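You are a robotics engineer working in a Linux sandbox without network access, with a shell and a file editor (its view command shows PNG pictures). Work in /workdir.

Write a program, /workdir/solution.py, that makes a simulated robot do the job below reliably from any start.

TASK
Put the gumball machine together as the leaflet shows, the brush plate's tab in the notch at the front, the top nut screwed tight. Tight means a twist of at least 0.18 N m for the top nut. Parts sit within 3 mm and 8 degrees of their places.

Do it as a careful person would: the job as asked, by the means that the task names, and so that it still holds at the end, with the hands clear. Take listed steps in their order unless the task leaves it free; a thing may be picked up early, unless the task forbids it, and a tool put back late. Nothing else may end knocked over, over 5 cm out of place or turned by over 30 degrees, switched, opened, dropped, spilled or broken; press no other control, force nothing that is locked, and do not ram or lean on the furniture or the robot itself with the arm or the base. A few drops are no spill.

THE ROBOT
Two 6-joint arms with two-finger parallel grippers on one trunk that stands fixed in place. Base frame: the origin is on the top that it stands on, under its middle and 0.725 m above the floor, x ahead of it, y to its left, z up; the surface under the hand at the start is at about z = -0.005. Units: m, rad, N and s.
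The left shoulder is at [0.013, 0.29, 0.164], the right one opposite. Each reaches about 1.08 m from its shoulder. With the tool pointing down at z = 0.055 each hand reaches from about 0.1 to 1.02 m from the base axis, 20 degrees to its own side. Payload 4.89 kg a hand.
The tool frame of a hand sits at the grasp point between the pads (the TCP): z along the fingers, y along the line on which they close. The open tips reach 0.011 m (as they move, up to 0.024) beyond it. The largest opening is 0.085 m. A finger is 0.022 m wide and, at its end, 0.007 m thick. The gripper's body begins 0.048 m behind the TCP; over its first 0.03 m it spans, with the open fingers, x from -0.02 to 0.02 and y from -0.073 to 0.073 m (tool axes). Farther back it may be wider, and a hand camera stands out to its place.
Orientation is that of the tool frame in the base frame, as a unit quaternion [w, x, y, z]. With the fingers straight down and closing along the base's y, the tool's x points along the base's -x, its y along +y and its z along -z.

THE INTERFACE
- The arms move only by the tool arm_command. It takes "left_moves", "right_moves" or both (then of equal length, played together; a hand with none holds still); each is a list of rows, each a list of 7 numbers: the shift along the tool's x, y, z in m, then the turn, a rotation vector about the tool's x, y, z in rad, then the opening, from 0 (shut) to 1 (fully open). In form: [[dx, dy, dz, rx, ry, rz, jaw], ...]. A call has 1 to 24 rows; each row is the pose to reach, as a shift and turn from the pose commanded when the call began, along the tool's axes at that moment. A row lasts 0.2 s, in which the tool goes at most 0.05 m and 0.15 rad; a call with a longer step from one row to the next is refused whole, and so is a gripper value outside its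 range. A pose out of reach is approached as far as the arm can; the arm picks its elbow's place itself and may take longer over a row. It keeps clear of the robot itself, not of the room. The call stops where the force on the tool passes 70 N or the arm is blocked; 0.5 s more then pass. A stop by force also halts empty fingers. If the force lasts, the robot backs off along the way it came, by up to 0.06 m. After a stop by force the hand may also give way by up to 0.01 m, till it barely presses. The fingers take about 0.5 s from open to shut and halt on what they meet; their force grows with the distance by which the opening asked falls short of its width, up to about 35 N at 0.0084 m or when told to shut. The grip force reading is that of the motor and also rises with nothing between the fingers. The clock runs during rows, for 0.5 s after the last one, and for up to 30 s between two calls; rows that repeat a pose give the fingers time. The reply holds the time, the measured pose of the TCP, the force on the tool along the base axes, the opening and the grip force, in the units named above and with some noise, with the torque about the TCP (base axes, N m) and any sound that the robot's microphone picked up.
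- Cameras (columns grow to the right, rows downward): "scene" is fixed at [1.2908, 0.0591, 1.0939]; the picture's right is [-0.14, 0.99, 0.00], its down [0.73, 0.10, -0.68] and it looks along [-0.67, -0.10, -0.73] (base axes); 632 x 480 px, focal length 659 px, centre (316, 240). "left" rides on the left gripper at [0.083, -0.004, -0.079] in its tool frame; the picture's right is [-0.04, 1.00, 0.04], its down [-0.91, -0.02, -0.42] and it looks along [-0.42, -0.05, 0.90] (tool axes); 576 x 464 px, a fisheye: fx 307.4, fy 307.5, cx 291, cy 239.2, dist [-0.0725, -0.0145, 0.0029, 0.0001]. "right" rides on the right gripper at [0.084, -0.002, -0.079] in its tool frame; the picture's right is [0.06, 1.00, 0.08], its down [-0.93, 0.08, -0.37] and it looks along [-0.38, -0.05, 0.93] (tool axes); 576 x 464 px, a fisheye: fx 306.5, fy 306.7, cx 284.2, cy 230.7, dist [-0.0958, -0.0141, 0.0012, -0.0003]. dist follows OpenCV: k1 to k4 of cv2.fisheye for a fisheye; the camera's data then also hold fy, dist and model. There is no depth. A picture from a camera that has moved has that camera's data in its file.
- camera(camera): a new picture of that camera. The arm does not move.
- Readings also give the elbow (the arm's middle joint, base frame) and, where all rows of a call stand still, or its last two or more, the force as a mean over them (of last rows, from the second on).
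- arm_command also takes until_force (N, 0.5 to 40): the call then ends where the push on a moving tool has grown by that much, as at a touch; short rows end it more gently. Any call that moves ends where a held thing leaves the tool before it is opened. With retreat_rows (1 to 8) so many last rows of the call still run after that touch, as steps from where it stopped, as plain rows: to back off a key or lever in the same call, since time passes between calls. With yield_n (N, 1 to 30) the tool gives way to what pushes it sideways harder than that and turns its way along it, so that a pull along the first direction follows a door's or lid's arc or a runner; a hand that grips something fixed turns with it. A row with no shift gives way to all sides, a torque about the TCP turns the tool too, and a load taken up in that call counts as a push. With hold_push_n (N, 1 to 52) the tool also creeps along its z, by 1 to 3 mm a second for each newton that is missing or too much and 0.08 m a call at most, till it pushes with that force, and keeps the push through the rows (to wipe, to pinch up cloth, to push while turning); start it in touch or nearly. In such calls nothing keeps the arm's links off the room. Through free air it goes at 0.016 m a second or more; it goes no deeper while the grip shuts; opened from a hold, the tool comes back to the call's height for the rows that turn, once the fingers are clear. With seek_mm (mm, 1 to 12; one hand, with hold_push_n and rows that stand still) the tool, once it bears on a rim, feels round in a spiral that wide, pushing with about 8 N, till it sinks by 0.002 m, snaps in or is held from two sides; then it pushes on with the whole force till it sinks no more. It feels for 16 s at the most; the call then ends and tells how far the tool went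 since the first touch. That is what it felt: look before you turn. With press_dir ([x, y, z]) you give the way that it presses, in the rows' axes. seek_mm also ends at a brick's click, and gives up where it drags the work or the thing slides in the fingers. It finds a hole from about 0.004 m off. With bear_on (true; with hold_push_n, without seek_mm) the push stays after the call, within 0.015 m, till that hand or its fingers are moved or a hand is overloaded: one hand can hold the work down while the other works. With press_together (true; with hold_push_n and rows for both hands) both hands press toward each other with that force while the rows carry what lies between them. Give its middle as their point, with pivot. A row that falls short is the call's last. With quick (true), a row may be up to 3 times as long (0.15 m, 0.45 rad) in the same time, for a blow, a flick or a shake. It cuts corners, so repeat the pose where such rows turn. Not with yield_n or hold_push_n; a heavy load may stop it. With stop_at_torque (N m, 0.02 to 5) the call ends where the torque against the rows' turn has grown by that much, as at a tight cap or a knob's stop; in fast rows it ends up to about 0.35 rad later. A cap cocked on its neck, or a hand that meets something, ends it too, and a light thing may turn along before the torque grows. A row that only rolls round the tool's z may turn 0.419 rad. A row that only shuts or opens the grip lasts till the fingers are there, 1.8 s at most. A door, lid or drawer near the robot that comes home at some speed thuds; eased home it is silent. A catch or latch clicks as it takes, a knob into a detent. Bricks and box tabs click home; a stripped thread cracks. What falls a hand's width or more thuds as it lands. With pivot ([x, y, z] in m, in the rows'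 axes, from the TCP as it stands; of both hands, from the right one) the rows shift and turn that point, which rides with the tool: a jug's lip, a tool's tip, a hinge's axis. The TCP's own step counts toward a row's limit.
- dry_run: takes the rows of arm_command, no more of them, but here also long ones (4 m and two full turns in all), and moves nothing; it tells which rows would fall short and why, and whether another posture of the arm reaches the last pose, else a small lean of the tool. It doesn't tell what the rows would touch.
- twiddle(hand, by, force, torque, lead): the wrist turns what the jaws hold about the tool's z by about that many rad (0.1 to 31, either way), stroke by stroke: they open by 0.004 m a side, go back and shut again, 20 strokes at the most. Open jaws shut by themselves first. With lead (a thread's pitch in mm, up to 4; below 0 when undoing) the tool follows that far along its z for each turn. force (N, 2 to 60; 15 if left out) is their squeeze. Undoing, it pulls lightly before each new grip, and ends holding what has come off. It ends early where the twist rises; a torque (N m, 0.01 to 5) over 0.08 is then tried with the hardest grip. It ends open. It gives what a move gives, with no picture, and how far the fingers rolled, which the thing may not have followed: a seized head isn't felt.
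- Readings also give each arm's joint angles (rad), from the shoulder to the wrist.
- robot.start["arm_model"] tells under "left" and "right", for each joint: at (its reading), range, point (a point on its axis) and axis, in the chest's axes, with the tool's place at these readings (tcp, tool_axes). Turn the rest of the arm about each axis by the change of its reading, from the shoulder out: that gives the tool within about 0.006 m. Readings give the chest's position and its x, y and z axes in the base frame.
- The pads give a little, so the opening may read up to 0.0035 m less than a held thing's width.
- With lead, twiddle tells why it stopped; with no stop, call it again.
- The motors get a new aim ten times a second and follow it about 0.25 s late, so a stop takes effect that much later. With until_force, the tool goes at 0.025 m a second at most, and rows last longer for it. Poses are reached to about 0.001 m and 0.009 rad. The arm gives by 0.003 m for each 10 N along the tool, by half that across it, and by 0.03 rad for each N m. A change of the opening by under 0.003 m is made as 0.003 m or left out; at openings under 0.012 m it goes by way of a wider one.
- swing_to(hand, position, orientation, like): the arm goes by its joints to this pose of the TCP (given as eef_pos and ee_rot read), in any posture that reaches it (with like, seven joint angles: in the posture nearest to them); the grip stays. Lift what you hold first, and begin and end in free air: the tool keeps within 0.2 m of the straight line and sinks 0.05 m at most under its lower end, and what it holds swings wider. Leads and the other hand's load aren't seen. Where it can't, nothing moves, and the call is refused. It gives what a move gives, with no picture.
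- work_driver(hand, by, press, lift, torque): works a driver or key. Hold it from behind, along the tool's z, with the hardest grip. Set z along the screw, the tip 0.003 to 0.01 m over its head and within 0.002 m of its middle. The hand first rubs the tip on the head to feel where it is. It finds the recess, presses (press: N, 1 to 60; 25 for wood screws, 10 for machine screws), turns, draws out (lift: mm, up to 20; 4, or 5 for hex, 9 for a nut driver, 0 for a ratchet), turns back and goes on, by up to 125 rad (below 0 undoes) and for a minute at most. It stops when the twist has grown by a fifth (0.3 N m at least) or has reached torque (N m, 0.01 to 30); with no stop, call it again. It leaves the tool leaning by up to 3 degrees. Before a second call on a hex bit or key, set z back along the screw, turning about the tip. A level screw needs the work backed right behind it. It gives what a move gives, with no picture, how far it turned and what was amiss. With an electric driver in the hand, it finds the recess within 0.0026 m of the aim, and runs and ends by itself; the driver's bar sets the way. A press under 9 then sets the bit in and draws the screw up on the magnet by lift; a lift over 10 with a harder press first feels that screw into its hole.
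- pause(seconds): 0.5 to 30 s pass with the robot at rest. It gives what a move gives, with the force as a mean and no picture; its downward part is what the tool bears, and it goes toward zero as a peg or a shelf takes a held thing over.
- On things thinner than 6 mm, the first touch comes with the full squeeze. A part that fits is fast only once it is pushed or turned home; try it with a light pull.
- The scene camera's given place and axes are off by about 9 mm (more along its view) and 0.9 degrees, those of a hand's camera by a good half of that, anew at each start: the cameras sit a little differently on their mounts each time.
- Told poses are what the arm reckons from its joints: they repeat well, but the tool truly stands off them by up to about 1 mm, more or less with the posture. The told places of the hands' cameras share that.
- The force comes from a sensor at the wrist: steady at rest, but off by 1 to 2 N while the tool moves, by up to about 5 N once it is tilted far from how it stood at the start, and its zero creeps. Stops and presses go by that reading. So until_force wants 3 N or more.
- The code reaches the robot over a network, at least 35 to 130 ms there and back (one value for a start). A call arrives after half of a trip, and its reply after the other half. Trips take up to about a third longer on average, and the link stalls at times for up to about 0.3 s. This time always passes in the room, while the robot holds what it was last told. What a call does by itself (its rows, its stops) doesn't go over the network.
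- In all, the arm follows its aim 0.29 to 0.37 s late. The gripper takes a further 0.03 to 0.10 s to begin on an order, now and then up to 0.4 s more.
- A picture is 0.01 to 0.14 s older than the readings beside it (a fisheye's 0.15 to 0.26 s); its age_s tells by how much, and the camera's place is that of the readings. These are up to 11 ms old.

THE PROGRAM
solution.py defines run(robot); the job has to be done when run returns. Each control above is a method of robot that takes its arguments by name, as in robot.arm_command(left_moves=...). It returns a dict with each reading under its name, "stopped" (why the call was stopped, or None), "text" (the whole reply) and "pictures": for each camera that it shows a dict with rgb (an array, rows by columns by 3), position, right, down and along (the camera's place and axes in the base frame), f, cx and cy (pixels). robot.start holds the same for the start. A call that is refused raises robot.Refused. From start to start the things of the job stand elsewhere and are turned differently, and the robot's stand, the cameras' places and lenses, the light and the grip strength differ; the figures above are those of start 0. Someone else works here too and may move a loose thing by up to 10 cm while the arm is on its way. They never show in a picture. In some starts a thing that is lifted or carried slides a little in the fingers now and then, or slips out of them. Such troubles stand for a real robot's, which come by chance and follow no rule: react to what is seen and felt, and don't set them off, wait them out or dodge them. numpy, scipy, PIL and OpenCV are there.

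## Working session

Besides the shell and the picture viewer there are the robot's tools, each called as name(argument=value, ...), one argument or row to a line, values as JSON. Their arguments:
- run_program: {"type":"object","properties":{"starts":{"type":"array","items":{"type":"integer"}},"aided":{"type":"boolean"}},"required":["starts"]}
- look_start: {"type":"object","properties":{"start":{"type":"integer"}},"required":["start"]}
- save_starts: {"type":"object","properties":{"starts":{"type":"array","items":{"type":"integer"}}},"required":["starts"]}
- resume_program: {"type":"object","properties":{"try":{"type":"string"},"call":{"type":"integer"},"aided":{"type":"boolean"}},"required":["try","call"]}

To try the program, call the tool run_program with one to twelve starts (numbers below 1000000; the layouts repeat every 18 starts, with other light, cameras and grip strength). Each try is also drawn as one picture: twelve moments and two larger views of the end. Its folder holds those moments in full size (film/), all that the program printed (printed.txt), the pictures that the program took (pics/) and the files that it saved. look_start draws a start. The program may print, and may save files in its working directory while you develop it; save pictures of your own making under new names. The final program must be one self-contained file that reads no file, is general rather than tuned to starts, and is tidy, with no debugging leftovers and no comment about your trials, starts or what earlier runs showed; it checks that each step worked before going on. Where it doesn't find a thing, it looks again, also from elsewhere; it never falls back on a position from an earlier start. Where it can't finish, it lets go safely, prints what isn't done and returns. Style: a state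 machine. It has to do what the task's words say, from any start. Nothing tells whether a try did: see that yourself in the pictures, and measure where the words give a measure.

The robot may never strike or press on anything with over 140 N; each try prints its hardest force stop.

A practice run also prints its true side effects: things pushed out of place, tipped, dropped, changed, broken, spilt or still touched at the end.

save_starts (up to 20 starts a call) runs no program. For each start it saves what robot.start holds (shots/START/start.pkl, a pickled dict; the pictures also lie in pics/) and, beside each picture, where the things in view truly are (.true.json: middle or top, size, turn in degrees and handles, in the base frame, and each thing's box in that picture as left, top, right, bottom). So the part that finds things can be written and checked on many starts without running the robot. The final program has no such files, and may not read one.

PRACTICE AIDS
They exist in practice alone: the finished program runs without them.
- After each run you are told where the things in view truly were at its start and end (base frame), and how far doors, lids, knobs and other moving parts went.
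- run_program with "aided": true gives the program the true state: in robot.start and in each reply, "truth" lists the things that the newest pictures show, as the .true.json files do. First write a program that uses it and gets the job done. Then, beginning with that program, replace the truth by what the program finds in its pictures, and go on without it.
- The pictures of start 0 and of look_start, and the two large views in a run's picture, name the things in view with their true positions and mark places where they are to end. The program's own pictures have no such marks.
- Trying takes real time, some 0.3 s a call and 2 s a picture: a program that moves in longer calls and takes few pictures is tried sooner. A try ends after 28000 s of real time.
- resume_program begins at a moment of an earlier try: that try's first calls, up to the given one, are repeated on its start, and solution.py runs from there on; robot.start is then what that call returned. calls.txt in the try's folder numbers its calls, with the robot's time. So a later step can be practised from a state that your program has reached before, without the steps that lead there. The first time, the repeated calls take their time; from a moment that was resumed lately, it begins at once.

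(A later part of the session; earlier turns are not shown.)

```bash
cd /workdir; cat src/a_head.py src/g_bench.py
```

```text
"""Put the gumball machine together: wheel, brush plate, sleeve, gasket, globe, lid, top nut.

The job is a state machine (class Job, at the end of the file). Below it lie, in this order:
geometry, arm kinematics and path planning, the hands, pictures, the parts' outlines and
their fit to pictures, and the search for things on the table. Units are m, rad, N and s.
"""
import contextlib
import copy
import itertools
import re
from dataclasses import dataclass, field, replace
from enum import Enum, auto
from functools import cached_property

import cv2
import numpy as np
from scipy import ndimage, optimize
from scipy.spatial.transform import Rotation


class Trouble(Exception):
    """A step did not work; the state machine decides how to go on."""


# ---------------------------------------------------------------------------------------------
# Geometry
# ---------------------------------------------------------------------------------------------

MM = 0.001
DEG = np.pi / 180
UP = np.array([0.0, 0.0, 1.0])
QUARTER_TURN = np.array([[0, 1], [-1, 0]])


def frame(position=(0, 0, 0), axes=np.eye(3)):
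    """A 4 x 4 pose."""
    pose = np.eye(4)
    pose[:3, :3], pose[:3, 3] = axes, position
    return pose


def rotation(vector):
    return cv2.Rodrigues(np.asarray(vector, float))[0]


def rotation_vector(axes):
    return Rotation.from_matrix(axes).as_rotvec()


def inverse(pose):
    return frame(-pose[:3, :3].T @ pose[:3, 3], pose[:3, :3].T)


def apply(pose, points):
    return np.asarray(points) @ pose[:3, :3].T + pose[:3, 3]


def shifted(pose, shift):
    return frame(shift) @ pose


def turned(pose, vector, about):
    """The pose turned by a rotation vector about a point, both in the base frame."""
    axes = rotation(vector)
    return frame(about - axes @ about, axes) @ pose


def upright(position, yaw=0.0):
    return frame(position, rotation(yaw * UP))


def yaw_of(pose):
    return np.arctan2(pose[1, 0], pose[0, 0])


def tilt_of(pose):
    return np.arccos(np.clip(pose[2, 2], -1, 1))


def heading(angle):
    """Level unit vectors with these azimuths."""
    return np.stack([np.cos(angle), np.sin(angle), np.zeros_like(angle, float)], -1)


def azimuth(vector):
    return np.arctan2(vector[..., 1], vector[..., 0])


def wrap(angle):
    return (angle + np.pi) % (2 * np.pi) - np.pi


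def length(vectors):
    return np.linalg.norm(vectors, axis=-1)


def unit(vectors):
    return vectors / (length(vectors)[..., None] + 1e-12)


def all_round(count):
    return np.arange(count) * 2 * np.pi / count



# ---------------------------------------------------------------------------------------------
# The bench: what stands where, and how the arms get about
# ---------------------------------------------------------------------------------------------

PARTS = (WHEEL, PLATE, SLEEVE, GASKET, GLOBE, LID, NUT)
HIGH_WRIST, HOVER, LOW = 0.66, 0.1, 0.04


class Bench:
    """things holds the base and the parts on the table; built lists those on the machine.

    Parts that were handled may have fallen over.
    """

    def __init__(self, robot):
        self.link = Link(robot)
        self.hands = [Hand(self.link, side) for side in ("left", "right")]
        self.scale, self.table = 1.06, -0.005
        self.things, self.handled, self.built, self.leaflets, self.overview = {}, set(), [], [], []

    def other(self, hand):
        return self.hands[hand is self.hands[0]]

    def view(self, hand, picture, close=False):
        """With close, the view is of what is at the fingers: the arms can only be behind that."""
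        balls = np.concatenate([hand.balls()[:2 + len(ARM_BALLS)], self.other(hand).balls(), MAST_BALLS])
        fingers = [apply(hand.pose(), corners) for corners in finger_solids(hand.read("width"))]
        return View(picture, hand.lens, balls[:0 if close else None], fingers)

    def look(self, hand, close=False):
        return self.view(hand, self.link.call("camera", camera=hand.side)["pictures"][hand.side], close)

    # Moving

    def space(self, hand, close_to=(), other=True):
        """The room for a hand that is to come close to some parts; without other, that arm can make way."""
        posts = [(*thing.post(), part in close_to or thing.part in close_to)
                 for part, thing in self.things.items() if part is not BASE]
        if BASE in self.things:
            base = self.things[BASE]
            posts += [(*base.position[:2], radius * self.scale * MM, base.point(height)[2], BASE in close_to)
                      for radius, height in [(80, 70), (48, 98), (8, 232)] + [(67, 200)] * (GLOBE in self.built)]
        return Space(hand.arm, hand.stance()[SWING], hand.shape(), hand.load_shape(), self.table, posts,
                     [leaflet.planes() for leaflet in self.leaflets], self.other(hand).balls()[:None if other else 3])

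    def travel(self, hand, stance, close_to=()):
        path = self.space(hand, close_to).path(hand.stance(), stance)
        if path is None:
            raise Trouble(f"no free way for the {hand.side} arm")
        hand.follow(path)

    def carry(self, hand, goal, keep_off):
        """Take the load to a tool pose: low over the table where there is room, and up only that far from it."""
        ends = hand.stance(), hand.arm.stance_of(goal)
        first, last = (np.array([*apply(hand.arm.pose(end), hand.load.position), end[SWING] + end[TURN], end[LEAN]])
                       for end in ends)
        keep_off = min(keep_off, length((first - last)[:2]))
        passable = self.space(hand, other=False).checker(*ends, 0.012)
        for height, aside, share, lean in itertools.product(
                (LOW, 0.07, 0.11, 0.16), (0, 0.6, -0.6, 1.2, -1.2), (1, 0.5, 0), (90 * DEG, 49 * DEG)):
            beside = (last[:3] + keep_off * heading(azimuth(first - last) + aside))[:2]
            level, yaw, lean = self.table + height, first[3] + share * (last - first)[3], min(lean, last[4])
            route = np.array([first, (*first[:2], level, first[3], lean), (*beside, level, yaw, lean),
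                              (*beside, last[2], yaw, lean), last])
            route = route[[True, *(np.abs(np.diff(route[:-1], axis=0)).max(1) > 0.02), True]]
            stances = hand.stances_for(np.concatenate([np.linspace(*leg, 30) for leg in itertools.pairwise(route)]))
            if passable(stances):
                self.make_way(hand, stances[::-15][::-1])
                if self.space(hand).checker(*ends, 0.012)(stances):
                    return hand.follow(route, hand.stances_for)
        self.make_way(hand, ends[1:])
        self.travel(hand, ends[1])

    def make_way(self, hand, stances):
        """Put the other arm where it leaves this hand room for these stances and the ways between them."""
        idle = self.other(hand)
        route = np.concatenate([np.linspace(*leg, 6) for leg in itertools.pairwise([hand.stance(), *stances])])
        centres, radii = hand.arm.balls(route, hand.shape())
        parked = np.array([idle.stance()] + [(swing, reach, HIGH_WRIST, idle.stance()[TURN], 0)
                                             for swing in np.arange(-2.6, 2.61, 0.13) for reach in (0.2, 0.4)])
        idle_centres, idle_radii = idle.arm.balls(parked, idle.shape())
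        room = np.min(ball_gaps(idle_centres, centres.reshape(-1, 3), np.tile(radii, len(route))) - idle_radii, 1)
        space = self.space(idle)
        turning = np.linspace(parked * [0, 1, 1, 1, 1] + parked[0] * [1, 0, 0, 0, 0], parked, 12)[2:]
        free = self.space(idle, other=False).clearance(turning).min(0) > 0.02
        worth = np.minimum(room, 0.12) - 0.03 * np.abs(parked[:, SWING] - parked[0, SWING]) - 1.0 * ~free
        for best in np.argsort(-worth)[:3]:
            if worth[best] < min(room[0], 0.12) + 0.005:
                return
            path = space.path(parked[0], parked[best])
            if path:
                return idle.follow(path)

    def look_at(self, point, distance, hands=None, taken=()):
        """A view of a point from above, from as far as can be from the views that were taken."""
        options = []
        for hand in hands or self.hands:
            yaws, leans, farther = map(np.ravel, np.meshgrid(all_round(24), np.array([0, 25, 45]) * DEG, (0, 0.09)))
            axes = tool_axes(yaws, leans)
            eyes = point - (distance + farther[:, None]) * (axes @ hand.mount[:3, 2])
            stances = hand.arm.stance(eyes - axes @ hand.mount[:3, 3], yaws, leans)
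            room = self.space(hand, other=False).clearance(stances)
            worth = 4 * np.minimum(room, 0.04) - 0.06 * length((stances - hand.stance()) * STANCE_METRES)
            worth += np.min([length(eyes - view.eye) for view in taken] or [0], 0) - 3.5 * farther
            options += [(worth[at], hand, stances[at]) for at in np.flatnonzero(room > 0.012)]
        for _, hand, stance in sorted(options, key=lambda option: -option[0])[:12:3]:
            with contextlib.suppress(Trouble):
                self.make_way(hand, [stance])
                self.travel(hand, stance)
                return self.look(hand)
        raise Trouble("no place to look from")

    # Finding

    def look_round(self):
        """Raise both hands over all that may stand on the table, look about, and calibrate the cameras."""
        views = {hand: [self.view(hand, self.link.robot.start["pictures"][hand.side])] for hand in self.hands}
        for hand in self.hands:
            start, high = hand.stance(), hand.stance()
            high[HEIGHT] = HIGH_WRIST
            upward = np.linspace(start, high, 12)
            high[REACH] = np.clip(start[REACH], 0.3, 0.58) if start[REACH] > 0 else -0.22
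            hand.follow([start, *upward[hand.arm.joints(upward)[1] > 0][-1:], high])
        for hand, own in views.items():
            stance = hand.stance()
            sense = 1 if stance[TURN] > 0 else -1
            for turn, lean in ((2.2, 40), (1.1, -5), (0, 45), (-1.1, -5), (-2.2, 40)):
                stance[[TURN, LEAN]] = sense * turn, lean * DEG
                with contextlib.suppress(Trouble):
                    self.travel(hand, stance)
                    own.append(self.look(hand))
            self.draw_in(hand)
            calibrate_aim(own)
            calibrate_place(own, hand.mount, hand.read("width"))
            for view in own:
                view.clear = view.unblocked()
            calibrate_colour(own)
        return sum(views.values(), [])

    def draw_in(self, hand):
        """Bring the hand upright and near its shoulder; an arm that reaches backward comes round to the front."""
        stance = hand.stance()
        backward = stance[REACH] < 0
        stance[[REACH, HEIGHT, LEAN]] = (-0.2, 0.74, 0) if backward else (0.35, HIGH_WRIST, 0)
        self.travel(hand, stance)
        if backward:
            stance[REACH] = 0.2
            hand.swing_to(stance)

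    def may_lie(self, part, place):
        """A part of this machine lies near its base (other nuts lie farther off), and not in another thing."""
        apart = {other: length((thing.position - place)[:2]) for other, thing in self.things.items()
                 if other is not part}
        return (apart.get(BASE, 0) < {NUT: 0.48, GLOBE: 1.2}.get(part, 0.65)
                and all(distance > other.radius * MM * (0.85 if other in (BASE, PLATE) else 1)
                        for other, distance in apart.items()))

    def on_machine(self, point):
        return length((point - self.things[BASE].position)[:2]) < 0.06

    def find(self, part, views, loose=False, where=lambda place: True):
        """Search the views for a part on the table; whether it was found."""
        def allowed(place):
            return where(place) and self.may_lie(part, place)

        found = [search(views, looks, self.scale, self.table, allowed, loose)
                 for looks in [part] + (FALLEN.get(part, []) if part in self.handled else [])]
        if any(found):
            self.things[part] = max(filter(None, found), key=lambda thing: merit(thing, nearest_views(views, thing)))
        return any(found)

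    def hunt(self, parts, views, middle, **limits):
        """Find these parts, looking from ever more places round the middle where they don't show."""
        spots = [middle + reach * out for reach, count in ((0, 1), (0.2, 5), (0.4, 9))
                 for out in heading(all_round(count))]

        def known(spot):
            points = spot + 0.07 * heading(all_round(12))
            return sum(np.mean(sample(view.clear * (view.paper < 0.5), view.pixels(points), cv2.INTER_NEAREST))
                       / length(view.eye - spot) ** 2 for view in views)

        missing = [part for part in parts if not self.find(part, views, **limits)]
        while missing and spots:
            spots.sort(key=lambda spot: known(spot) + 15 * length(spot - middle))
            with contextlib.suppress(Trouble):
                views.append(self.look_at(spots.pop(0), 0.36 if {BASE, GLOBE}.isdisjoint(missing) else 0.46))
                missing = [part for part in missing if not self.find(part, views, **limits)]
        if missing:
            raise Trouble("not found: " + ", ".join(part.name for part in missing))

    def track_down(self, part, views, middle):
        """Find a part that has moved, and make sure of it in two new views."""
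        tried = []
        while len(tried) < 7:
            self.hunt([part], views, middle, where=lambda place: all(length(place[:2] - old) > 0.02 for old in tried))
            tried.append(self.things[part].middle[:2])
            views = views + self.look_twice(self.things[part].middle, 0.2 + 1.5 * part.radius * MM)
            if self.find(part, views[-2:], where=lambda place: length(place[:2] - tried[-1]) < 0.06):
                return
        raise Trouble(f"the {part.name} does not show clearly")

    def look_twice(self, point, distance):
        first = self.look_at(point, distance)
        return [first, self.look_at(point, distance, taken=[first])]

    def check_base(self, height):
        """Make sure of the base's place; two views of the machine, aimed at that height."""
        views = self.look_twice(self.things[BASE].point(height), 0.29)
        base = self.things[BASE].fitted(views, on_the_level(BASE), 0.012)
        if base.agreement < (0.25 if GLOBE in self.built else 0.4):
            return self.measure_base()
        self.things[BASE] = base
        return views

    def survey(self):
        views = self.look_round()
        self.leaflets = find_leaflets(views)
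        plain = [self.things[part] for part in (BASE, WHEEL, LID, GASKET) if self.find(part, views, loose=True)]
        if plain:
            self.scale, self.table = np.median([(thing.scale, thing.position[2]) for thing in plain], 0)
        self.find(GLOBE, views)
        self.hunt([BASE], views, np.array([0.45, 0, self.table]))
        self.overview = views + self.measure_base(views)
        self.leaflets = [replace(leaflet, table=self.table) for leaflet in self.leaflets]
        self.hunt([GLOBE, WHEEL, LID, GASKET, SLEEVE, PLATE, NUT], self.overview, self.things[BASE].position)

    def free_spots(self, part):
        """Places where the table is bare, those with much room and near the part first."""
        base, here = self.things[BASE].position, np.append(self.things[part].middle[:2], self.table)
        spots = np.concatenate([centre + reach * heading(all_round(1 + int(100 * reach)))
                                for centre, reaches in ((base, (0.19, 0.24, 0.29, 0.35)), (here, (0, 0.06, 0.12)))
                                for reach in reaches])
        room = np.min([length(spots - thing.position) - other.radius * self.scale * MM
                       for other, thing in self.things.items() if other is not part], 0) - part.radius * MM
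        worth = np.minimum(room, 0.1) - 0.25 * length(spots - here)
        patch = np.concatenate([(part.radius + 35) * MM * share * heading(all_round(10)) for share in (0.2, 0.6, 1)])
        return (spots[at] for at in np.argsort(-worth) if room[at] > 0.04 and all(
            share_of(self.overview, point[None], lambda view: view.table) > 0.6 for point in spots[at] + patch))

    def measure_base(self, far_views=()):
        """Take the base's size, height and front from close by; the views that were taken for it."""
        views = []
        while len(views) < 6:
            views.append(self.look_at(self.things[BASE].point(70), 0.34, taken=views))
            base = self.things[BASE].fitted(views, on_the_level(BASE, 0.001, 0.005), 0.006)
            if base.judged(views[-1:]).agreement < 0.4:
                views = views[-1:]
                self.hunt([BASE], views, base.position)
                far_views = []
                continue
            sides = [replace(base, pose=base.pose @ upright((0, 0, 0), turn)) for turn in all_round(4)]
            chrome = [np.mean([0.5] + [1 - red for view in [*views, *far_views] for red in face_colours(side, view)])
                      for side in sides]
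            if len(views) >= 3 and np.diff(np.sort(chrome))[-1] > 0.25:
                self.things[BASE] = sides[np.argmax(chrome)]
                self.scale, self.table = base.scale, base.position[2]
                return views
        raise Trouble("the front of the base was not made out")


def face_colours(base, view):
    """Which points on the base's front are red in a view: on the coin plate, none are."""
    points = at_height(polyline((62, -15), (62, 15)), 42) * MM
    facing = unit(apply(inverse(base.pose), view.eye) - points * base.scale)[:, 0] > 0.12
    pixels = view.pixels(apply(base.sized, points))
    return np.float32(sample(view.red, pixels, cv2.INTER_NEAREST))[
        facing & (sample(view.clear, pixels, cv2.INTER_NEAREST) > 0)]
```

```bash
cd /workdir; cat src/i_job.py
```

```text
# ---------------------------------------------------------------------------------------------
# The job
# ---------------------------------------------------------------------------------------------

class State(Enum):
    SURVEY = auto()     # find the base, the parts and the leaflets
    CHOOSE = auto()     # choose a hand and a grip for the next part
    APPROACH = auto()   # go over the part and look at it again
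    GRASP = auto()
    STAND_UP = auto()   # turn a part upright that had fallen over
    SET_DOWN = auto()   # put it on the table, to take it anew
    CARRY = auto()      # bring it over the rod
    AIM = auto()        # look at the machine and at the part in the hand
    LOWER = auto()      # feel the way down to its seat
    RELEASE = auto()
    PRESS = auto()      # push the gasket home
    SCREW = auto()      # start the nut on its thread
    TIGHTEN = auto()
    INSPECT = auto()    # see that the part sits in its place
    NEXT = auto()       # go on to the next part
    RETRY = auto()      # lift the part off the machine, to aim anew
    RECOVER = auto()    # get the hand free after a step that failed
    SEEK = auto()       # find a part that was lost
    FINISH = auto()
    DONE = auto()


TOUCH = 4               # N; a touch that the force sensor tells from its noise
MOST_SETBACKS = 10      # for each part
THREAD_PITCH = 1.0      # mm


def twist_reached(stopped, asked):
    """The torque that a twiddle came to, by why it stopped."""
    told = re.search(r"at about ([0-9.]+) N m", stopped)
    return float(told[1]) if told else asked * ("torque asked" in stopped)


class Job:
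    """Each state is the method of that name; it returns the next state, or raises Trouble."""

    def __init__(self, robot):
        self.bench = Bench(robot)
        self.state, self.setbacks = State.SURVEY, 0
        self.grip, self.failed = None, []   # the grip in use; those that came to nothing on this part
        self.spot = None                    # where the part is to be set down; None: it goes on the machine
        self.way_back = None                # the spot and the yaw at which it was taken off the table
        self.lost_at = None
        self.felt_seat = False              # whether the hand has felt the part reach its seat
        self.fit_error = np.eye(4)          # of a free fit to the part in the hand

    def run(self):
        while self.state is not State.DONE:
            self.state = self.act()

    def act(self):
        try:
            return getattr(self, self.state.name.lower())()
        except (Trouble, ArithmeticError, LookupError, ValueError, cv2.error) as trouble:
            print(f"{self.state.name}: {trouble}")
            self.setbacks += 3 if self.state is State.SEEK else 1
            if self.setbacks > MOST_SETBACKS + 2 or self.grip is None:
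                return State.FINISH
            self.failed.append(self.grip)
            return State.RETRY if self.state in (State.LOWER, State.SCREW) and self.setbacks % 2 else State.RECOVER

    @property
    def step(self):
        return STEPS[len(self.bench.built)]

    @property
    def part(self):
        return self.step.part

    @property
    def hand(self):
        return self.grip.hand

    @property
    def base(self):
        return self.bench.things[BASE]

    def look(self):
        return self.bench.look(self.hand, close=True)

    def metres(self, size):
        return size * self.bench.scale * MM

    def height(self):
        """Where the held part's foot is on the machine."""
        return (self.hand.carried().position[2] - self.base.position[2]) / self.metres(1)

    def over_part(self, height):
        grip, middle = self.grip, self.bench.things[self.part].middle
        foot = middle + self.metres(grip.step.part.middle_height) * tool_axes(grip.pick_yaw, grip.tip)[:, 2]
        return grip.stance(foot + height * grip.way_out, grip.pick_yaw, self.bench.scale, grip.tip)

    def holding_at(self, height):
        """The tool's pose that holds the part upright over its goal, with its foot at this height."""
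        goal, held = self.base.pose if self.spot is None else self.spot, self.hand.load.pose
        tool = frame(axes=tool_axes(self.grip.place_yaw, self.grip.lean))
        tool = turned(tool, tilt_of(tool @ held) * unit(np.cross((tool @ held)[:3, 2], UP)), np.zeros(3))
        if self.part.period:
            likenesses = 360 / self.part.period
            tool = turned(tool, wrap(likenesses * (yaw_of(goal) - yaw_of(tool @ held))) / likenesses * UP, np.zeros(3))
        return shifted(tool, goal[:3, 3] + self.metres(height) * UP - (tool @ held)[:3, 3])

    def rise(self, **options):
        """Go straight up: off the table, or off the machine till all is over its rod; whether it was stopped."""
        hand = self.hand
        lowest = hand.carried().position if hand.load else apply(hand.pose(), (-PAD_HALF_WIDTH, 0, PAD_TIP))
        at_machine = length((lowest - self.base.position)[:2]) < 0.08
        way = self.bench.table + (self.metres(OVER_ROD) if at_machine else LOW if hand.load else 0.15) - lowest[2]
        return way > 0.002 and hand.move(shifted(hand.pose(), way * UP), rest=1, **options)

    # The part in the hand

    def free_fit(self, thing, view, pinch):
        """The held part, fitted with all the freedom that it has between the pads."""
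        ahead, across, along = self.hand.pose()[:3, :3].T
        turns = [0.05 * across, 0.02 * np.cross(across, UP), 0.1 * bool(self.part.period) * UP]
        for reach in (0.005, 0):
            thing = thing.fitted([view], may_move([0.005 * ahead, 0.0001 * across, 0.005 * along], turns), reach, pinch)
        return thing

    def pinch(self):
        """The point at which the pads hold the part."""
        aside = self.grip.side * self.metres(self.step.aside) * self.hand.pose()[:3, 1]
        return self.hand.carried().point(self.step.low + 5) + aside

    def best_turned(self, thing, view):
        spins = np.arange(-21, 22, 3) * DEG if self.part.period else [0]
        return max((replace(thing, pose=thing.pose @ upright((0, 0, 0), spin)) for spin in spins),
                   key=lambda guess: guess.promise([view], 0.001))

    def check_hold(self):
        """See whether the part has slid in the fingers; the view that was taken for it."""
        hand, view, pinch = self.hand, self.look(), self.pinch()
        was, across = hand.carried(), hand.pose()[:3, 1]
        guesses = [replace(was, pose=shifted(turned(was.pose, sag * DEG * across, pinch), -slide * UP))
                   for slide in (0, 0.005, 0.011) for sag in (0, -8, 8)]
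        slid = max((self.free_fit(self.best_turned(guess, view), view, pinch) for guess in guesses),
                   key=lambda thing: thing.agreement - 0.5 * tilt_of(inverse(was.pose) @ thing.pose))
        # One view tells the depth poorly, and the tilt of a flat part too: these change only on clear evidence.
        turns = [0.01 * bool(self.part.period) * UP]
        if self.part in (SLEEVE, GLOBE):
            turns = [0.01 * across, 0.01 * np.cross(across, UP)]
        freedom = may_move([0.0003 * across, 0.001 * np.cross(across, UP)], turns)
        thing, rolled = (guess.fitted([view], freedom, 0.001, pinch) for guess in (was, self.best_turned(was, view)))
        if rolled.agreement > thing.agreement + 0.05:
            thing = rolled
        if slid.agreement > max(0.45, thing.agreement + 0.2):
            thing = replace(slid, pose=slid.pose @ self.fit_error).fitted([view], freedom, 0.001, pinch)
        elif thing.agreement < (0.2 if self.part is GLOBE else 0.35):
            raise Trouble(f"the {self.part.name} does not show in the fingers")
        hand.load = replace(thing, pose=inverse(hand.pose()) @ thing.pose)
        return view

    # From the table to the machine

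    def survey(self):
        self.bench.survey()
        return State.CHOOSE

    def choose(self):
        plan = plan_righting if self.bench.things[self.part].part.tip else plan_carry
        self.grip, self.spot = plan(self.bench, self.step, self.failed)
        self.bench.handled.add(self.part)
        self.felt_seat = False
        return State.APPROACH

    def approach(self):
        bench, hand, part = self.bench, self.hand, self.part
        goal = self.base.point(OVER_ROD) if self.spot is None else self.spot[:3, 3]
        bench.make_way(hand, [self.over_part(HOVER), self.over_part(0),
                              self.grip.stance(goal, self.grip.place_yaw, bench.scale)])
        hand.opening = MAX_OPENING
        if bench.on_machine(bench.things[part].position):
            bench.travel(hand, self.over_part((self.base.point(OVER_ROD) - bench.things[part].position)[2]))
            return State.GRASP
        for height in (HOVER, 0.035):
            bench.travel(hand, self.over_part(height), [part])
            view, was = self.look(), bench.things[part]
            thing = was.fitted([view], on_the_level(was.part), 0.007)
            if thing.agreement < (0.3 if was.part is LYING_GLOBE else 0.45) or length(thing.middle - was.middle) > 0.008:
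                print(f"the {part.name} is not where it was")
                bench.track_down(part, [view], np.append(was.middle[:2], bench.table))
                return State.CHOOSE
            if was.part is LYING_GLOBE:
                break
            bench.things[part] = thing
            if bench.space(hand, [part]).clearance(self.over_part(0.035)) < 0.003:
                break
        return State.GRASP

    def grasp(self):
        bench, hand, part, width = self.bench, self.hand, self.part, self.metres(self.step.width)
        skew = 0.006 * bool(self.grip.step.part.tip)
        hand.grip(width + skew + 0.016)
        goal = hand.arm.pose(self.over_part(0))
        hand.move(shifted(goal, 0.025 * self.grip.way_out))
        if hand.feel(goal[:3, 3] - hand.pose()[:3, 3], TOUCH):
            if length((hand.pose() - goal)[:3, 3]) > 0.003:
                raise Trouble(f"the fingers met something on their way to the {part.name}")
            hand.move(shifted(hand.pose(), 0.002 * self.grip.way_out))
        if not -0.0035 < hand.grip(0) - width < skew + 0.003 or hand.shut():
            raise Trouble(f"the fingers did not close on the {part.name}")
        thing = bench.things.pop(part)
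        hand.load = replace(thing, pose=inverse(hand.pose()) @ thing.pose)
        if thing.part.tip:
            return State.STAND_UP
        view = self.look()
        thing = thing.fitted([view], on_the_level(part), 0.005)
        hand.load = replace(thing, pose=inverse(hand.pose()) @ thing.pose)
        self.fit_error = inverse(self.free_fit(thing, view, self.pinch()).pose) @ thing.pose
        if not bench.on_machine(thing.position):
            self.way_back = thing.pose, self.grip.pick_yaw
        hand.move(shifted(hand.pose(), 0.015 * UP), 0.04)
        self.rise()
        taken = hand.carried()
        self.check_hold()
        if length(hand.carried().middle - taken.middle) > 0.005:
            raise Trouble(f"the {part.name} has slid in the fingers")
        return State.CARRY if self.spot is None else State.SET_DOWN

    def stand_up(self):
        hand, grip = self.hand, self.grip
        turn, middle = -grip.tip * hand.pose()[:3, 1], hand.carried().middle
        grip.tip, self.way_back = 0.0, (self.spot, grip.place_yaw)
        foot = middle - self.metres(grip.step.part.middle_height) * UP
        hand.load = Thing(grip.step.part, inverse(turned(hand.pose(), turn, middle)) @ frame(foot), self.bench.scale)
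        hand.move(shifted(hand.pose(), (self.bench.table + LOW - foot[2]) * UP), 0.05)
        poses = [turned(hand.pose(), share * turn, hand.carried().middle) for share in np.linspace(0, 1, 24)]
        if turn.any() and self.bench.space(hand).clearance([*map(hand.arm.stance_of, poses)]).min() > 0.003:
            hand.play(poses)
        return State.SET_DOWN

    def let_go(self):
        self.hand.load = None
        self.hand.move(shifted(self.hand.pose(), 0.0005 * UP))
        self.hand.grip(self.metres(self.step.width) + 0.012)

    def set_down(self):
        self.bench.carry(self.hand, self.holding_at(LOW / self.metres(1)), 0)
        with contextlib.suppress(Trouble):
            self.check_hold()
        self.hand.move(self.holding_at(30), rest=1)
        if not self.hand.feel(-self.metres(55) * UP, TOUCH):
            raise Trouble(f"the {self.part.name} met no table")
        thing = self.hand.carried()
        self.lost_at = np.append(thing.position[:2], self.bench.table)
        self.bench.things[self.part] = replace(thing, pose=upright(self.lost_at, yaw_of(thing.pose)))
        self.let_go()
        self.rise()
        return State.SEEK if self.setbacks else State.CHOOSE

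    def carry(self):
        self.bench.carry(self.hand, self.holding_at(OVER_ROD), self.metres(BASE.radius + self.part.radius + 30))
        return State.AIM

    # Onto the machine

    def seated(self, step):
        """A step's part as it is to sit on the machine."""
        looks = replace(GASKET, column=(COLLAR_RADIUS, COLLAR_TOP - step.seat)) if step.part is GASKET else step.part
        return Thing(looks, shifted(self.base.pose, self.metres(step.seat) * UP), self.bench.scale)

    def past_load(self, view):
        return view.without(self.hand.carried().solids()) if self.hand.load else view

    def look_past(self, view, guide):
        """Two views of the guide past the held part, with the hand turned as it is for this view."""
        bench, hand, above = self.bench, self.hand, self.hand.pose()
        shifts = np.concatenate([reach * heading(all_round(18)) for reach in (0.03, 0.06, 0.09, 0.12)])
        stances = np.array([hand.arm.stance_of(shifted(above, shift)) for shift in shifts])
        room = bench.space(hand).clearance(np.linspace(hand.stance(), stances, 6))
        view = self.past_load(view)
        sight = [replace(guide, pose=shifted(guide.pose, -shift)).outline(view)[3] for shift in shifts]
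        sight = np.where(room.min(0) > min(0.004, room[0, 0] - 0.001), sight, 0)
        worth = np.outer(sight, sight) * np.clip(length(shifts - shifts[:, None]), 0.01, 0.15)
        views = []
        for chosen in np.unravel_index(np.argmax(worth), worth.shape) if worth.any() else ():
            hand.follow([hand.stance(), stances[chosen]])
            views.append(self.past_load(self.look()))
        return views

    def guide(self):
        """What shows best where the machine stands."""
        return self.seated(STEPS[PARTS.index(LID)]) if LID in self.bench.built else self.base

    def follow_machine(self, views):
        """Take the machine's place from these views; whether they allow that it is there."""
        guide = self.guide()
        seen = guide.fitted(views, on_the_level(guide.part, 0.001), 0.006)
        if seen.agreement < 0.4:
            return not seen.seen
        self.base.pose = seen.pose @ inverse(guide.pose) @ self.base.pose
        self.base.pose[2, 3] = self.bench.table
        return True

    def aim(self):
        view = self.check_hold()
        self.rise()
        if not self.follow_machine(self.look_past(view, self.guide())):
            raise Trouble("the machine is not where it was")
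        self.hand.move(self.holding_at(OVER_ROD), rest=1)
        self.check_hold()
        return State.LOWER

    def taps(self):
        """Poses just above the place where the part has met something, from which it may go past that."""
        pose, axis = shifted(self.hand.pose(), 0.002 * UP), self.hand.carried().position
        return ([turned(pose, turn * DEG * UP, axis) for turn in ((0, 2, -2, 4, -4) if self.part is PLATE else [0])]
                + [shifted(pose, 0.0008 * ring * out) for ring in (1, 2) for out in heading(all_round(5 * ring))])

    def lower(self):
        hand, step = self.hand, self.step
        while self.height() > step.entry + 9:
            if hand.move(self.holding_at(max(self.height() - 100, step.entry + 6)), 0.025, until_force=6):
                raise Trouble(f"the {self.part.name} met something above its guide")
        self.check_hold()
        line = self.holding_at(step.entry + 4)
        hand.move(line, rest=1)
        deepest, last_touch, taps = np.inf, np.inf, []
        for _ in range(70):
            stroke = self.metres(np.clip(self.height() - step.stop + 6, 6, 45))
            touched = hand.feel((line - hand.pose())[:3, 3] * (1, 1, 0) - stroke * UP, step.push)
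            height = self.height()
            if height < step.seat - 4.5:
                raise Trouble(f"the {self.part.name} met nothing at its seat")
            if not touched:
                continue
            if height < step.stop + 2.3:
                self.felt_seat = height < last_touch - 2.5
                return State.SCREW if self.part is NUT else State.RELEASE
            if height < deepest - 2:
                deepest, taps = height, self.taps()
            if len(taps) <= 10 and height < step.stop + step.slack:
                return State.RELEASE
            if not taps:
                break
            line, last_touch = taps.pop(0), height
            hand.move(line, rest=1)
        raise Trouble(f"the {self.part.name} does not go down to its seat")

    def release(self):
        self.let_go()
        self.rise()
        return State.PRESS if self.part is GASKET else State.INSPECT

    def press(self):
        """Walk the gasket down the collar with the shut fingers, on two opposite sides by turns, till it is flat."""
        hand, stances = plan_press(self.bench)
        self.grip.hand, poses, tops = hand, [hand.arm.pose(stance) for stance in stances], [OVER_COLLAR, 98]
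        hand.grip(0)
        self.bench.make_way(hand, [raised(stances[0], 0.16), *stances[::5]])
        self.bench.travel(hand, raised(stances[0], 0.16))
        hand.move(poses[0], rest=1)
        for force in np.minimum(np.arange(14, 50, 3), 32).tolist():
            hand.feel(self.metres(tops[-1] - 4 - force / 3 - OVER_COLLAR) * UP, force)
            tops.append(OVER_COLLAR + (hand.pose()[2, 3] - poses[0][2, 3]) / self.metres(1))
            hand.move(poses[0])
            self.felt_seat = max(tops[-6:]) < self.step.seat + 11.5
            if self.felt_seat:
                self.rise()
                return State.INSPECT
            hand.play(poses + poses[-1:])
            poses.reverse()
        raise Trouble("the gasket does not go home")

    def screw(self):
        hand, axis, stroke = self.hand, self.hand.carried().position, 2.5
        for angle in (max(stroke - 2.9 - hand.stance()[TURN], 0.3), -stroke):
            hand.play([turned(hand.pose(), share * angle * UP, axis) for share in np.linspace(0.05, 1, 20)],
                      hold_push_n=4)
        before = self.height()
        hand.feel(0.006 * UP, 7)
        if self.height() > before + 1.5:
            raise Trouble("the top nut did not catch its thread")
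        self.let_go()
        return State.TIGHTEN

    def tighten(self):
        hand, rolled, tight = self.hand, 0.0, 0
        if length((hand.pose()[:3, 3] - self.base.position)[:2]) > 0.005 or abs(hand.stance()[LEAN]) > 0.1:
            above = self.grip.stance(self.base.point(OVER_ROD + 15), self.grip.place_yaw, self.bench.scale)
            self.bench.make_way(hand, [above])
            self.bench.travel(hand, above)
        for torque in (0.28, 0.28, 0.28, 0.28, 0.25, 0.22, 0.22):
            foot = max(self.step.stop - THREAD_PITCH * rolled / (2 * np.pi), self.step.seat)
            yaw = azimuth(hand.pose()[:3, 1]) - np.pi / 2
            hand.move(frame(self.base.point(foot + 7) + PAD_TIP * UP, tool_axes(yaw, 0)))
            reply = self.bench.link.call("twiddle", hand=hand.side, by=15, torque=torque, lead=THREAD_PITCH)
            hand.opening = float(hand.read("width"))
            rolled += reply["fingers rolled"]
            tight = tight + 1 if twist_reached(reply["stopped"] or "", torque) > 0.21 else 0
            if tight == 2:
                hand.move(shifted(hand.pose(), 0.04 * UP))
                return State.INSPECT
        raise Trouble("the top nut does not come tight")

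    def find_on_machine(self, views):
        """The part as it lies on its seat, or has stuck above that."""
        seated, step = self.seated(self.step), self.step
        heights = np.arange(0, {GASKET: 25, GLOBE: 18}.get(self.part, 12), 3.5)
        yaws = {WHEEL: range(0, 120, 6), PLATE: range(-20, 21, 5)}.get(self.part, [0])
        guesses = [replace(seated, pose=seated.pose @ upright(self.metres(height) * UP, yaw * DEG))
                   for height in heights for yaw in yaws]
        turns = 0.05 * np.diag([self.part not in (GLOBE, NUT)] * 2 + [bool(self.part.period)])
        freedom = may_move(0.005 * np.eye(3), turns)
        fits = [thing.fitted(views, freedom, 0.01 if step.aside else 0.003).fitted(views, freedom, 0)
                for thing in (seated, max(guesses, key=lambda guess: guess.promise(views, 0.002)))]
        return max(fits, key=lambda thing: thing.agreement)

    def sits(self, thing):
        """Whether a part was seen to be in its place, with no side of it standing proud."""
        seated, likenesses = self.seated(self.step), 360 / (self.part.period or 1)
        offset, error = thing.middle - seated.middle, inverse(seated.pose) @ thing.pose
        proud = offset[2] + self.metres(self.part.radius) * tilt_of(error)
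        return (thing.agreement > 0.35 and length(offset[:2]) < 0.006 and proud < (0.009 if self.felt_seat else 0.0055)
                and abs(wrap(likenesses * yaw_of(error))) < likenesses * 7 * DEG)

    def inspect(self):
        self.hand.grip(MAX_OPENING)
        views = [self.look()]
        views += self.look_past(views[0], self.seated(self.step))
        self.follow_machine([view.without(self.seated(self.step).solids()) for view in views])
        if not self.sits(self.find_on_machine(views)):
            raise Trouble(f"the {self.part.name} does not show in its place")
        return State.NEXT

    def next(self):
        self.bench.things.pop(self.part, None)
        self.bench.built.append(self.part)
        self.setbacks, self.failed = 0, []
        return State.CHOOSE if len(self.bench.built) < len(STEPS) else State.FINISH

    # When a step has failed

    def retry(self):
        if not self.hand.load or self.hand.shut() or self.rise(until_force=10):
            return State.RECOVER
        return State.AIM

    def recover(self):
        hand = self.hand
        if hand.load and not hand.shut() and not self.rise(until_force=10):
            self.spot, yaw = self.way_back
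            self.grip = replace(self.grip, place_yaw=yaw)
            return State.SET_DOWN
        last_seen = hand.carried() if hand.load else self.bench.things.get(self.part, self.base)
        self.lost_at = np.append(last_seen.middle[:2], self.bench.table)
        if hand.opening < MAX_OPENING:
            self.let_go()
            hand.move(shifted(hand.pose(), 0.03 * self.grip.way_out))
            self.rise()
            hand.grip(MAX_OPENING)
        return State.SEEK

    def seek(self):
        if self.setbacks > MOST_SETBACKS:
            return State.FINISH
        bench, part = self.bench, self.part
        views = bench.check_base(self.step.seat + part.middle_height)
        if not bench.find(part, views) and length(self.lost_at - self.base.position) < 0.2:
            thing = self.find_on_machine(views)
            if thing.agreement > 0.45:
                offset = apply(inverse(self.base.sized), thing.position) / MM
                if part in (GASKET, NUT) and length(offset[:2]) < 4 and offset[2] < self.step.stop + 1.5:
                    bench.things.pop(part, None)
                    return State.PRESS if part is GASKET else State.TIGHTEN
                bench.things[part] = thing
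                return State.NEXT if self.sits(thing) else State.CHOOSE
        bench.track_down(part, views, self.lost_at)
        return State.CHOOSE

    def finish(self):
        for hand in self.bench.hands:
            with contextlib.suppress(Trouble):
                if hand.load:
                    hand.feel((self.bench.table - 0.005 - hand.carried().position[2]) * UP, TOUCH)
                    self.let_go()
                    self.rise()
                self.bench.draw_in(hand)
        missing = [part.name for part in PARTS if part not in self.bench.built]
        print("not fitted: " + ", ".join(missing) if missing else "the gumball machine is put together")
        return State.DONE


def run(robot):
    Job(robot).run()
```

```bash
cd /workdir; cat src/f_find.py; sed -n '/^class Space/,$p' src/b_plan.py
```

```text
# ---------------------------------------------------------------------------------------------
# The search for things on the table
# ---------------------------------------------------------------------------------------------

MAP_CORNER, MAP_CELL, MAP_SHAPE = np.array([-0.3, -1.2]), 0.003, (500, 800)


def votes(view, part, scale, table):
    """A map of the table: each edge in the view votes for the place where the part's mark would touch it."""
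    image = view.smooth @ np.float32(part.mark.shade[:3])
    slopes = [np.int16(cv2.Sobel(image, -1, *order)) for order in ((1, 0), (0, 1))]
    rows, columns = np.nonzero(cv2.Canny(*slopes, 10, 16, L2gradient=True) * view.clear)
    pixels, outward = np.column_stack([columns, rows]), -unit(np.dstack(slopes)[rows, columns])
    rays = view.rays(pixels)
    normals = unit(np.cross(view.rays(pixels + outward @ QUARTER_TURN), rays))
    starts = view.eye - scale * part.mark.support(normals)
    distances = (table - starts[:, 2]) / np.minimum(rays[:, 2], -0.01)
    cells = (starts[:, :2] + distances[:, None] * rays[:, :2] - MAP_CORNER) / MAP_CELL
    on_table = sample(view.table, pixels + 4 * outward, cv2.INTER_NEAREST) > 0
    weights = distances * np.where(on_table | (part is BASE), 1, 0.15)
    return np.histogram2d(*cells.T, MAP_SHAPE, [(-0.5, size - 0.5) for size in MAP_SHAPE], weights=weights)[0]


def likely_places(views, part, scale, table):
    """Places where the part may stand, the likeliest first."""
    tally = np.float32(sum(votes(view, part, scale, table) for view in views))
    width = 1 + part.radius / 70 + (max(part.height / 2 - part.mark.radius, 0) / 5 if part.tip % 180 else 0)
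    tally = cv2.GaussianBlur(tally, (0, 0), width) - cv2.GaussianBlur(tally, (0, 0), 4 * width)
    peaks = np.argwhere((tally == cv2.dilate(tally, np.ones((9, 9)))) & (tally > 0.1 * tally.max()))
    return at_height(MAP_CORNER + MAP_CELL * peaks[np.argsort(-tally[tuple(peaks.T)])], table)


def share_of(views, points, mask):
    """The share of the points, over all views that have them in sight, at which a view's mask is set."""
    hits = sights = 0
    for view in views:
        pixels = view.pixels(points)
        clear = sample(view.clear, pixels, cv2.INTER_NEAREST) > 0
        hits, sights = hits + np.sum(sample(mask(view), pixels, cv2.INTER_NEAREST)[clear] > 0), sights + clear.sum()
    return hits / max(sights, 1)


def resting(part, place, yaw, scale):
    """The part as it stands or lies at a place on the table."""
    axes = rotation((0, part.tip * DEG, 0))
    foot = scale * MM * (part.middle_height * UP - part.height / 2 * axes[:, 2])
    return Thing(part, upright(place, yaw) @ frame(foot, axes), scale)


def merit(thing, views):
    """How sure it is that the thing is there: its edges agree, and bare table lies round it."""
    place = thing.middle - thing.part.middle_height * thing.scale * MM * UP

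    def share(radius, height, mask=lambda view: view.table):
        return share_of(views, place + at_height(circle(radius), height) * thing.scale * MM, mask)

    apart = 0.3 + 1.6 * share(thing.part.radius + 10, 0)
    if thing.part.name == NUT.name:         # so small an outline often finds edges by chance
        apart = share(30, 12) / 0.75 * (share(5, 22) < 0.6)
    coloured = thing.part is not LID or share(35, 14, lambda view: view.red) > 0.4
    return coloured * thing.agreement * min(1, apart) * min(1, thing.seen + 0.3)


def nearest_views(views, thing):
    return sorted((view for view in views if thing.outline(view)[3] > 0.5),
                  key=lambda view: length(view.eye - thing.position))[:5]


def search(views, part, scale, table, allowed, loose=False):
    """The part on the table, at a place that is allowed, or None. With loose, scale and table are guesses."""
    freedom = on_the_level(part, 0.005 * loose, 0.05 * loose)
    best, least = None, 0.45 if part is LYING_GLOBE else 0.5
    for place in list(filter(allowed, likely_places(views, part, scale, table)))[:10]:
        things = [resting(part, place, yaw * DEG, scale) for yaw in np.arange(0, part.period or 1, 6)]
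        nearest = nearest_views(views, things[0])
        if len(nearest) > 1 or (nearest and length(nearest[0].eye - place) < 0.45):
            thing = max(things, key=lambda thing: thing.promise(nearest[:3], 0.003)).fitted(nearest, freedom, 0.005)
            if merit(thing, nearest) > least:
                best, least = thing, merit(thing, nearest)
    return best


@dataclass
class Leaflet:
    """A sheet that leans over a foot sheet: x, y, the azimuth that it faces, and its width."""
    x: float
    y: float
    facing: float
    width: float
    table: float = -0.005

    FRONT = np.array([0.229, 0, 0])                             # in widths; both sheets begin here
    SHEETS = np.array([(-0.364, 0, 0.632), (-0.458, 0, 0)])

    def placed(self, points):
        return apply(upright((self.x, self.y, self.table), self.facing), self.width * np.array(points))

    def corners(self, margin=0.0):
        """The corners of both sheets (2 x 4 x 3, in widths), grown by a margin."""
        grown = margin / self.width
        return np.array([[self.FRONT + far * sheet + (2 * far - 1) * grown * unit(sheet) + (0, side * (0.5 + grown), 0)
                          for far, side in ((0, -1), (0, 1), (1, 1), (1, -1))] for sheet in self.SHEETS])

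    def border(self, margin):
        corners = self.corners(margin)
        return np.linspace(corners, np.roll(corners, 1, 1), 9, axis=1)[:, 1:-1].reshape(2, -1, 3)

    def planes(self):
        slopes = np.array([0, 30, 60, 90, 120, 145, 171.5])[:, None] * DEG
        normals = np.concatenate([np.cos(slopes) * heading(self.facing) + np.sin(slopes) * UP,
                                  heading(self.facing + np.array([-1, 1]) * np.pi / 2)])
        return np.column_stack([normals, np.max(self.placed(self.corners()) @ normals.T, (0, 1))])

    def contrast(self, views, margin):
        """How much more like paper the views look just inside of its outline than just outside."""
        inside, outside = (self.placed(self.border(side * margin)).reshape(-1, 3) for side in (-1, 1))
        eyes = np.array([view.eye for view in views])[:, None]
        rays, free = outside - eyes, True
        for corners in self.placed(self.corners()):
            sides = np.cross(corners - eyes, np.roll(corners, 1, 0) - eyes) @ rays.transpose(0, 2, 1)
            free = free & (np.abs(np.sign(sides).sum(1)) < 4)
        total, count = 0, 20
        for view, chosen in zip(views, free):
            pixels = view.pixels([inside[chosen], outside[chosen]])
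            clear = sample(view.clear, pixels, cv2.INTER_NEAREST).all(0)
            total, count = total + np.sum((1, -1) @ sample(view.paper, pixels)[:, clear]), count + clear.sum()
        return total / count


def find_leaflets(views):
    cell = 0.02
    grid = MAP_CORNER - 0.2 + cell * np.moveaxis(np.indices((85, 140)), 0, -1)
    layers = []
    for height in np.arange(-0.04, 0.33, cell):
        pixels = [view.pixels(np.insert(grid, 2, height, -1)) for view in views]
        clear = np.array([sample(view.clear, at, cv2.INTER_NEAREST) for view, at in zip(views, pixels)])
        paper = np.array([sample(view.paper, at) for view, at in zip(views, pixels)])
        layers.append((np.sum(clear * paper, 0) / (clear.sum(0) + 0.5)) ** 2)
    templates = [Leaflet(0, 0, facing, 0.42) for facing in all_round(48)]
    scores = np.array([sum(-side * np.roll(layers[z + 2], (-x, -y), (0, 1)) for side in (-1, 1)
                           for x, y, z in np.rint(leaflet.placed(leaflet.border(0.035 * side)[0]) / cell).astype(int))
                       for leaflet in templates])
    peaks = np.argwhere(scores == ndimage.maximum_filter(scores, 7, mode="wrap"))
    fits = []
    for turn, row, column in peaks[np.argsort(-scores[tuple(peaks.T)])[:10]]:
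        values = np.array([*grid[row, column], templates[turn].facing, 0.42])
        for margin in (0.025, 0.01):
            fit = optimize.minimize(
                lambda values: -Leaflet(*values).contrast(views, margin), values, method="Nelder-Mead",
                options=dict(initial_simplex=values + margin * np.eye(5, 4, -1) * [1, 1, 4, 1], maxfev=70))
            values = fit.x
        leaflet = Leaflet(*values)
        face = leaflet.placed([leaflet.border(-margin)[0] for margin in np.linspace(0.02, 0.12, 8)])
        fits.append((-fit.fun * min(1, share_of(views, face, lambda view: view.ink) / 0.1), leaflet))
    leaflets = []
    for score, leaflet in sorted(fits, key=lambda fit: -fit[0]):
        if score > 0.3 and all(np.hypot(leaflet.x - other.x, leaflet.y - other.y) > 0.3 for other in leaflets):
            leaflets.append(replace(leaflet, width=leaflet.width - 0.007))      # white sheets bloom
    return leaflets
class Space:
    """The free room of one arm, with paths through it.

    posts are upright cylinders (x, y, radius, top, whether the gripper is meant to come close);
    solids are convex, each given by its planes (outward normal, offset); balls cover the rest of
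    the robot; load covers what the hand holds; swing is where the arm stands now.
    """

    CLUTTER_HEIGHT = 0.045

    def __init__(self, arm, swing, hand, load, table, posts, solids, balls):
        self.arm, self.table, self.solids = arm, table, solids
        self.in_tool = np.concatenate([hand, load])
        self.posts = posts
        self.balls = np.concatenate([balls, MAST_BALLS])
        self.load_from = len(ARM_BALLS) + len(hand)
        self.random = np.random.default_rng(0)
        self.swings = [self.last_swing(swing, sense) for sense in (-1, 1)]

    def last_swing(self, swing, sense):
        """How far the arm can swing before its shoulder meets something."""
        stances = np.outer(swing + sense * all_round(120), np.eye(5)[SWING]) + (0, 0.4, 0.6, 0, 0)
        gaps = self.gaps(stances)[:, :SHOULDER_BALLS].min(1)
        return stances[np.append(np.flatnonzero(gaps < min(0.004, gaps[0] - 0.001)), -1)[0], SWING]

    def clearance(self, stances):
        """The least of the arm's ease and its gaps to anything else."""
        shape, stances = np.shape(stances)[:-1], np.reshape(stances, (-1, 5))
        result = np.where(np.searchsorted(self.swings, stances[:, SWING]) == 1, self.arm.joints(stances)[1], -1)
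        reached = np.flatnonzero(result > -0.1)
        for first in range(0, len(reached), 200):
            batch = reached[first:first + 200]
            result[batch] = np.minimum(result[batch], self.gaps(stances[batch]).min(1))
        return result.reshape(shape)

    def gaps(self, stances):
        centres, radii = self.arm.balls(stances, self.in_tool)
        gaps = ball_gaps(centres, self.balls[:, :3], self.balls[:, 3])

        def limit(balls, distance):
            gaps[:, balls] = np.minimum(gaps[:, balls], distance)

        for x, y, radius, top, close in self.posts:
            balls = slice(len(ARM_BALLS) + 4 if close else None)
            aside, above = length(centres[:, balls, :2] - (x, y)) - radius, centres[:, balls, 2] - top
            limit(balls, np.hypot(np.maximum(aside, 0), np.maximum(above, 0)))
        for planes in self.solids:
            limit(slice(None), np.max(centres @ planes[:, :3].T - planes[:, 3], -1))
        links, hand = slice(SHOULDER_BALLS, len(ARM_BALLS)), slice(len(ARM_BALLS), self.load_from - 4)
        limit(links, centres[:, links, 2] - self.table - self.CLUTTER_HEIGHT)
        limit(hand, centres[:, hand, 2] - self.table + 0.04)
        limit(slice(self.load_from, None), centres[:, self.load_from:, 2] - self.table)
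        wrist, gripper = slice(FOREARM_BALLS, None), slice(len(ARM_BALLS) + 4, None)
        foot = self.arm.shoulder - np.outer([0.06, 0.13], UP)
        limit(wrist, ball_gaps(centres[:, wrist], foot, np.array([0.075, 0.1])))
        limit(wrist, ball_gaps(centres[:, wrist], centres[:, :UPPER_BALLS], radii[:UPPER_BALLS]))
        forearm = slice(UPPER_BALLS, FOREARM_BALLS + 3)
        limit(gripper, ball_gaps(centres[:, gripper], centres[:, forearm], radii[forearm]))
        gaps -= radii
        gaps[:, :SHOULDER_BALLS + 2] *= 4       # the shoulder moves on a fixed circle: it needs less room
        return gaps

    @staticmethod
    def line(start, goal, step=0.012):
        count = int(length((goal - start) * STANCE_METRES) / step) + 2
        return np.linspace(start, goal, count)

    def checker(self, start, goal, berth):
        """A test of stances on a way between two ends, near which the berth may be narrower."""
        ends = np.array([start, goal])
        room = self.clearance(ends)

        def passable(stances):
            apart = length((stances[:, None] - ends) * STANCE_METRES)
            needed = np.where(apart < 0.05, room, np.maximum(room, 0) + 0.25 * (apart - 0.05)).min(1) - 0.003
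            return (np.all(np.abs(np.diff(stances, axis=0)) < 1)
                    and np.all((self.clearance(stances) >= np.minimum(berth, needed)) | (apart[:, 0] < 0.02)))
        return passable

    def path(self, start, goal):
        """Stances from start to goal with as wide a berth as can be had, or None."""
        if self.clearance(goal) < -0.05 or self.gaps(goal[None]).min() < 0:
            return None

        def free(first, second):
            return passable(self.line(first, second))

        for berth, search in ((0.04, self.arch), (0.025, self.arch), (0.025, self.tree),
                              (0.012, self.arch), (0.012, self.tree), (0.002, self.tree)):
            passable = self.checker(start, goal, berth)
            path = search(start, goal, free)
            if path:
                return self.shortened(path, free)
        return None

    @staticmethod
    def arch(start, goal, free):
        """Up, across and down, as low as will do; a hand that leans less turns more freely."""
        for lean, rise in itertools.product((90 * DEG, 49 * DEG), (0.0, 0.05, 0.1, 0.16, 0.22)):
            first, last = start.copy(), goal.copy()
            first[HEIGHT] = last[HEIGHT] = max(start[HEIGHT], goal[HEIGHT]) + rise
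            first[LEAN], last[LEAN] = min(start[LEAN], lean), min(goal[LEAN], lean)
            if free(first, last) and free(start, first) and free(last, goal):
                return [start, first, last, goal]
        return None

    def tree(self, start, goal, free):
        """Two random trees, grown from both ends till they meet."""
        low, high = np.minimum(start, goal), np.maximum(start, goal)
        low = np.minimum(low, [low[SWING] - 0.7, 0.15, 0.3, -2.9, 35 * DEG])
        high = np.maximum(high, [high[SWING] + 0.7, 0.75, 0.72, 2.9, 0])
        trees = [[[start]], [[goal]]]
        for attempt in range(500):
            target = self.random.uniform(low, high)
            tips = {}
            for which in (attempt % 2, 1 - attempt % 2):
                branches = trees[which]
                apart = length((np.array([branch[-1] for branch in branches]) - target) * STANCE_METRES)
                branch = branches[np.argmin(apart)]
                for stance in self.line(branch[-1], target, 0.08)[1:]:
                    if not free(branch[-1], stance):
                        break
                    branch = branch + [stance]
                    branches.append(branch)
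                tips[which], target = branch, branch[-1]
            if np.allclose(tips[0][-1], tips[1][-1]):
                return tips[0] + tips[1][-2::-1]
        return None

    @staticmethod
    def shortened(path, free):
        kept, here = [path[0]], 0
        while here < len(path) - 1:
            here = next(there for there in range(len(path) - 1, here, -1)
                        if there == here + 1 or free(path[here], path[there]))
            kept.append(path[here])
        return kept
```

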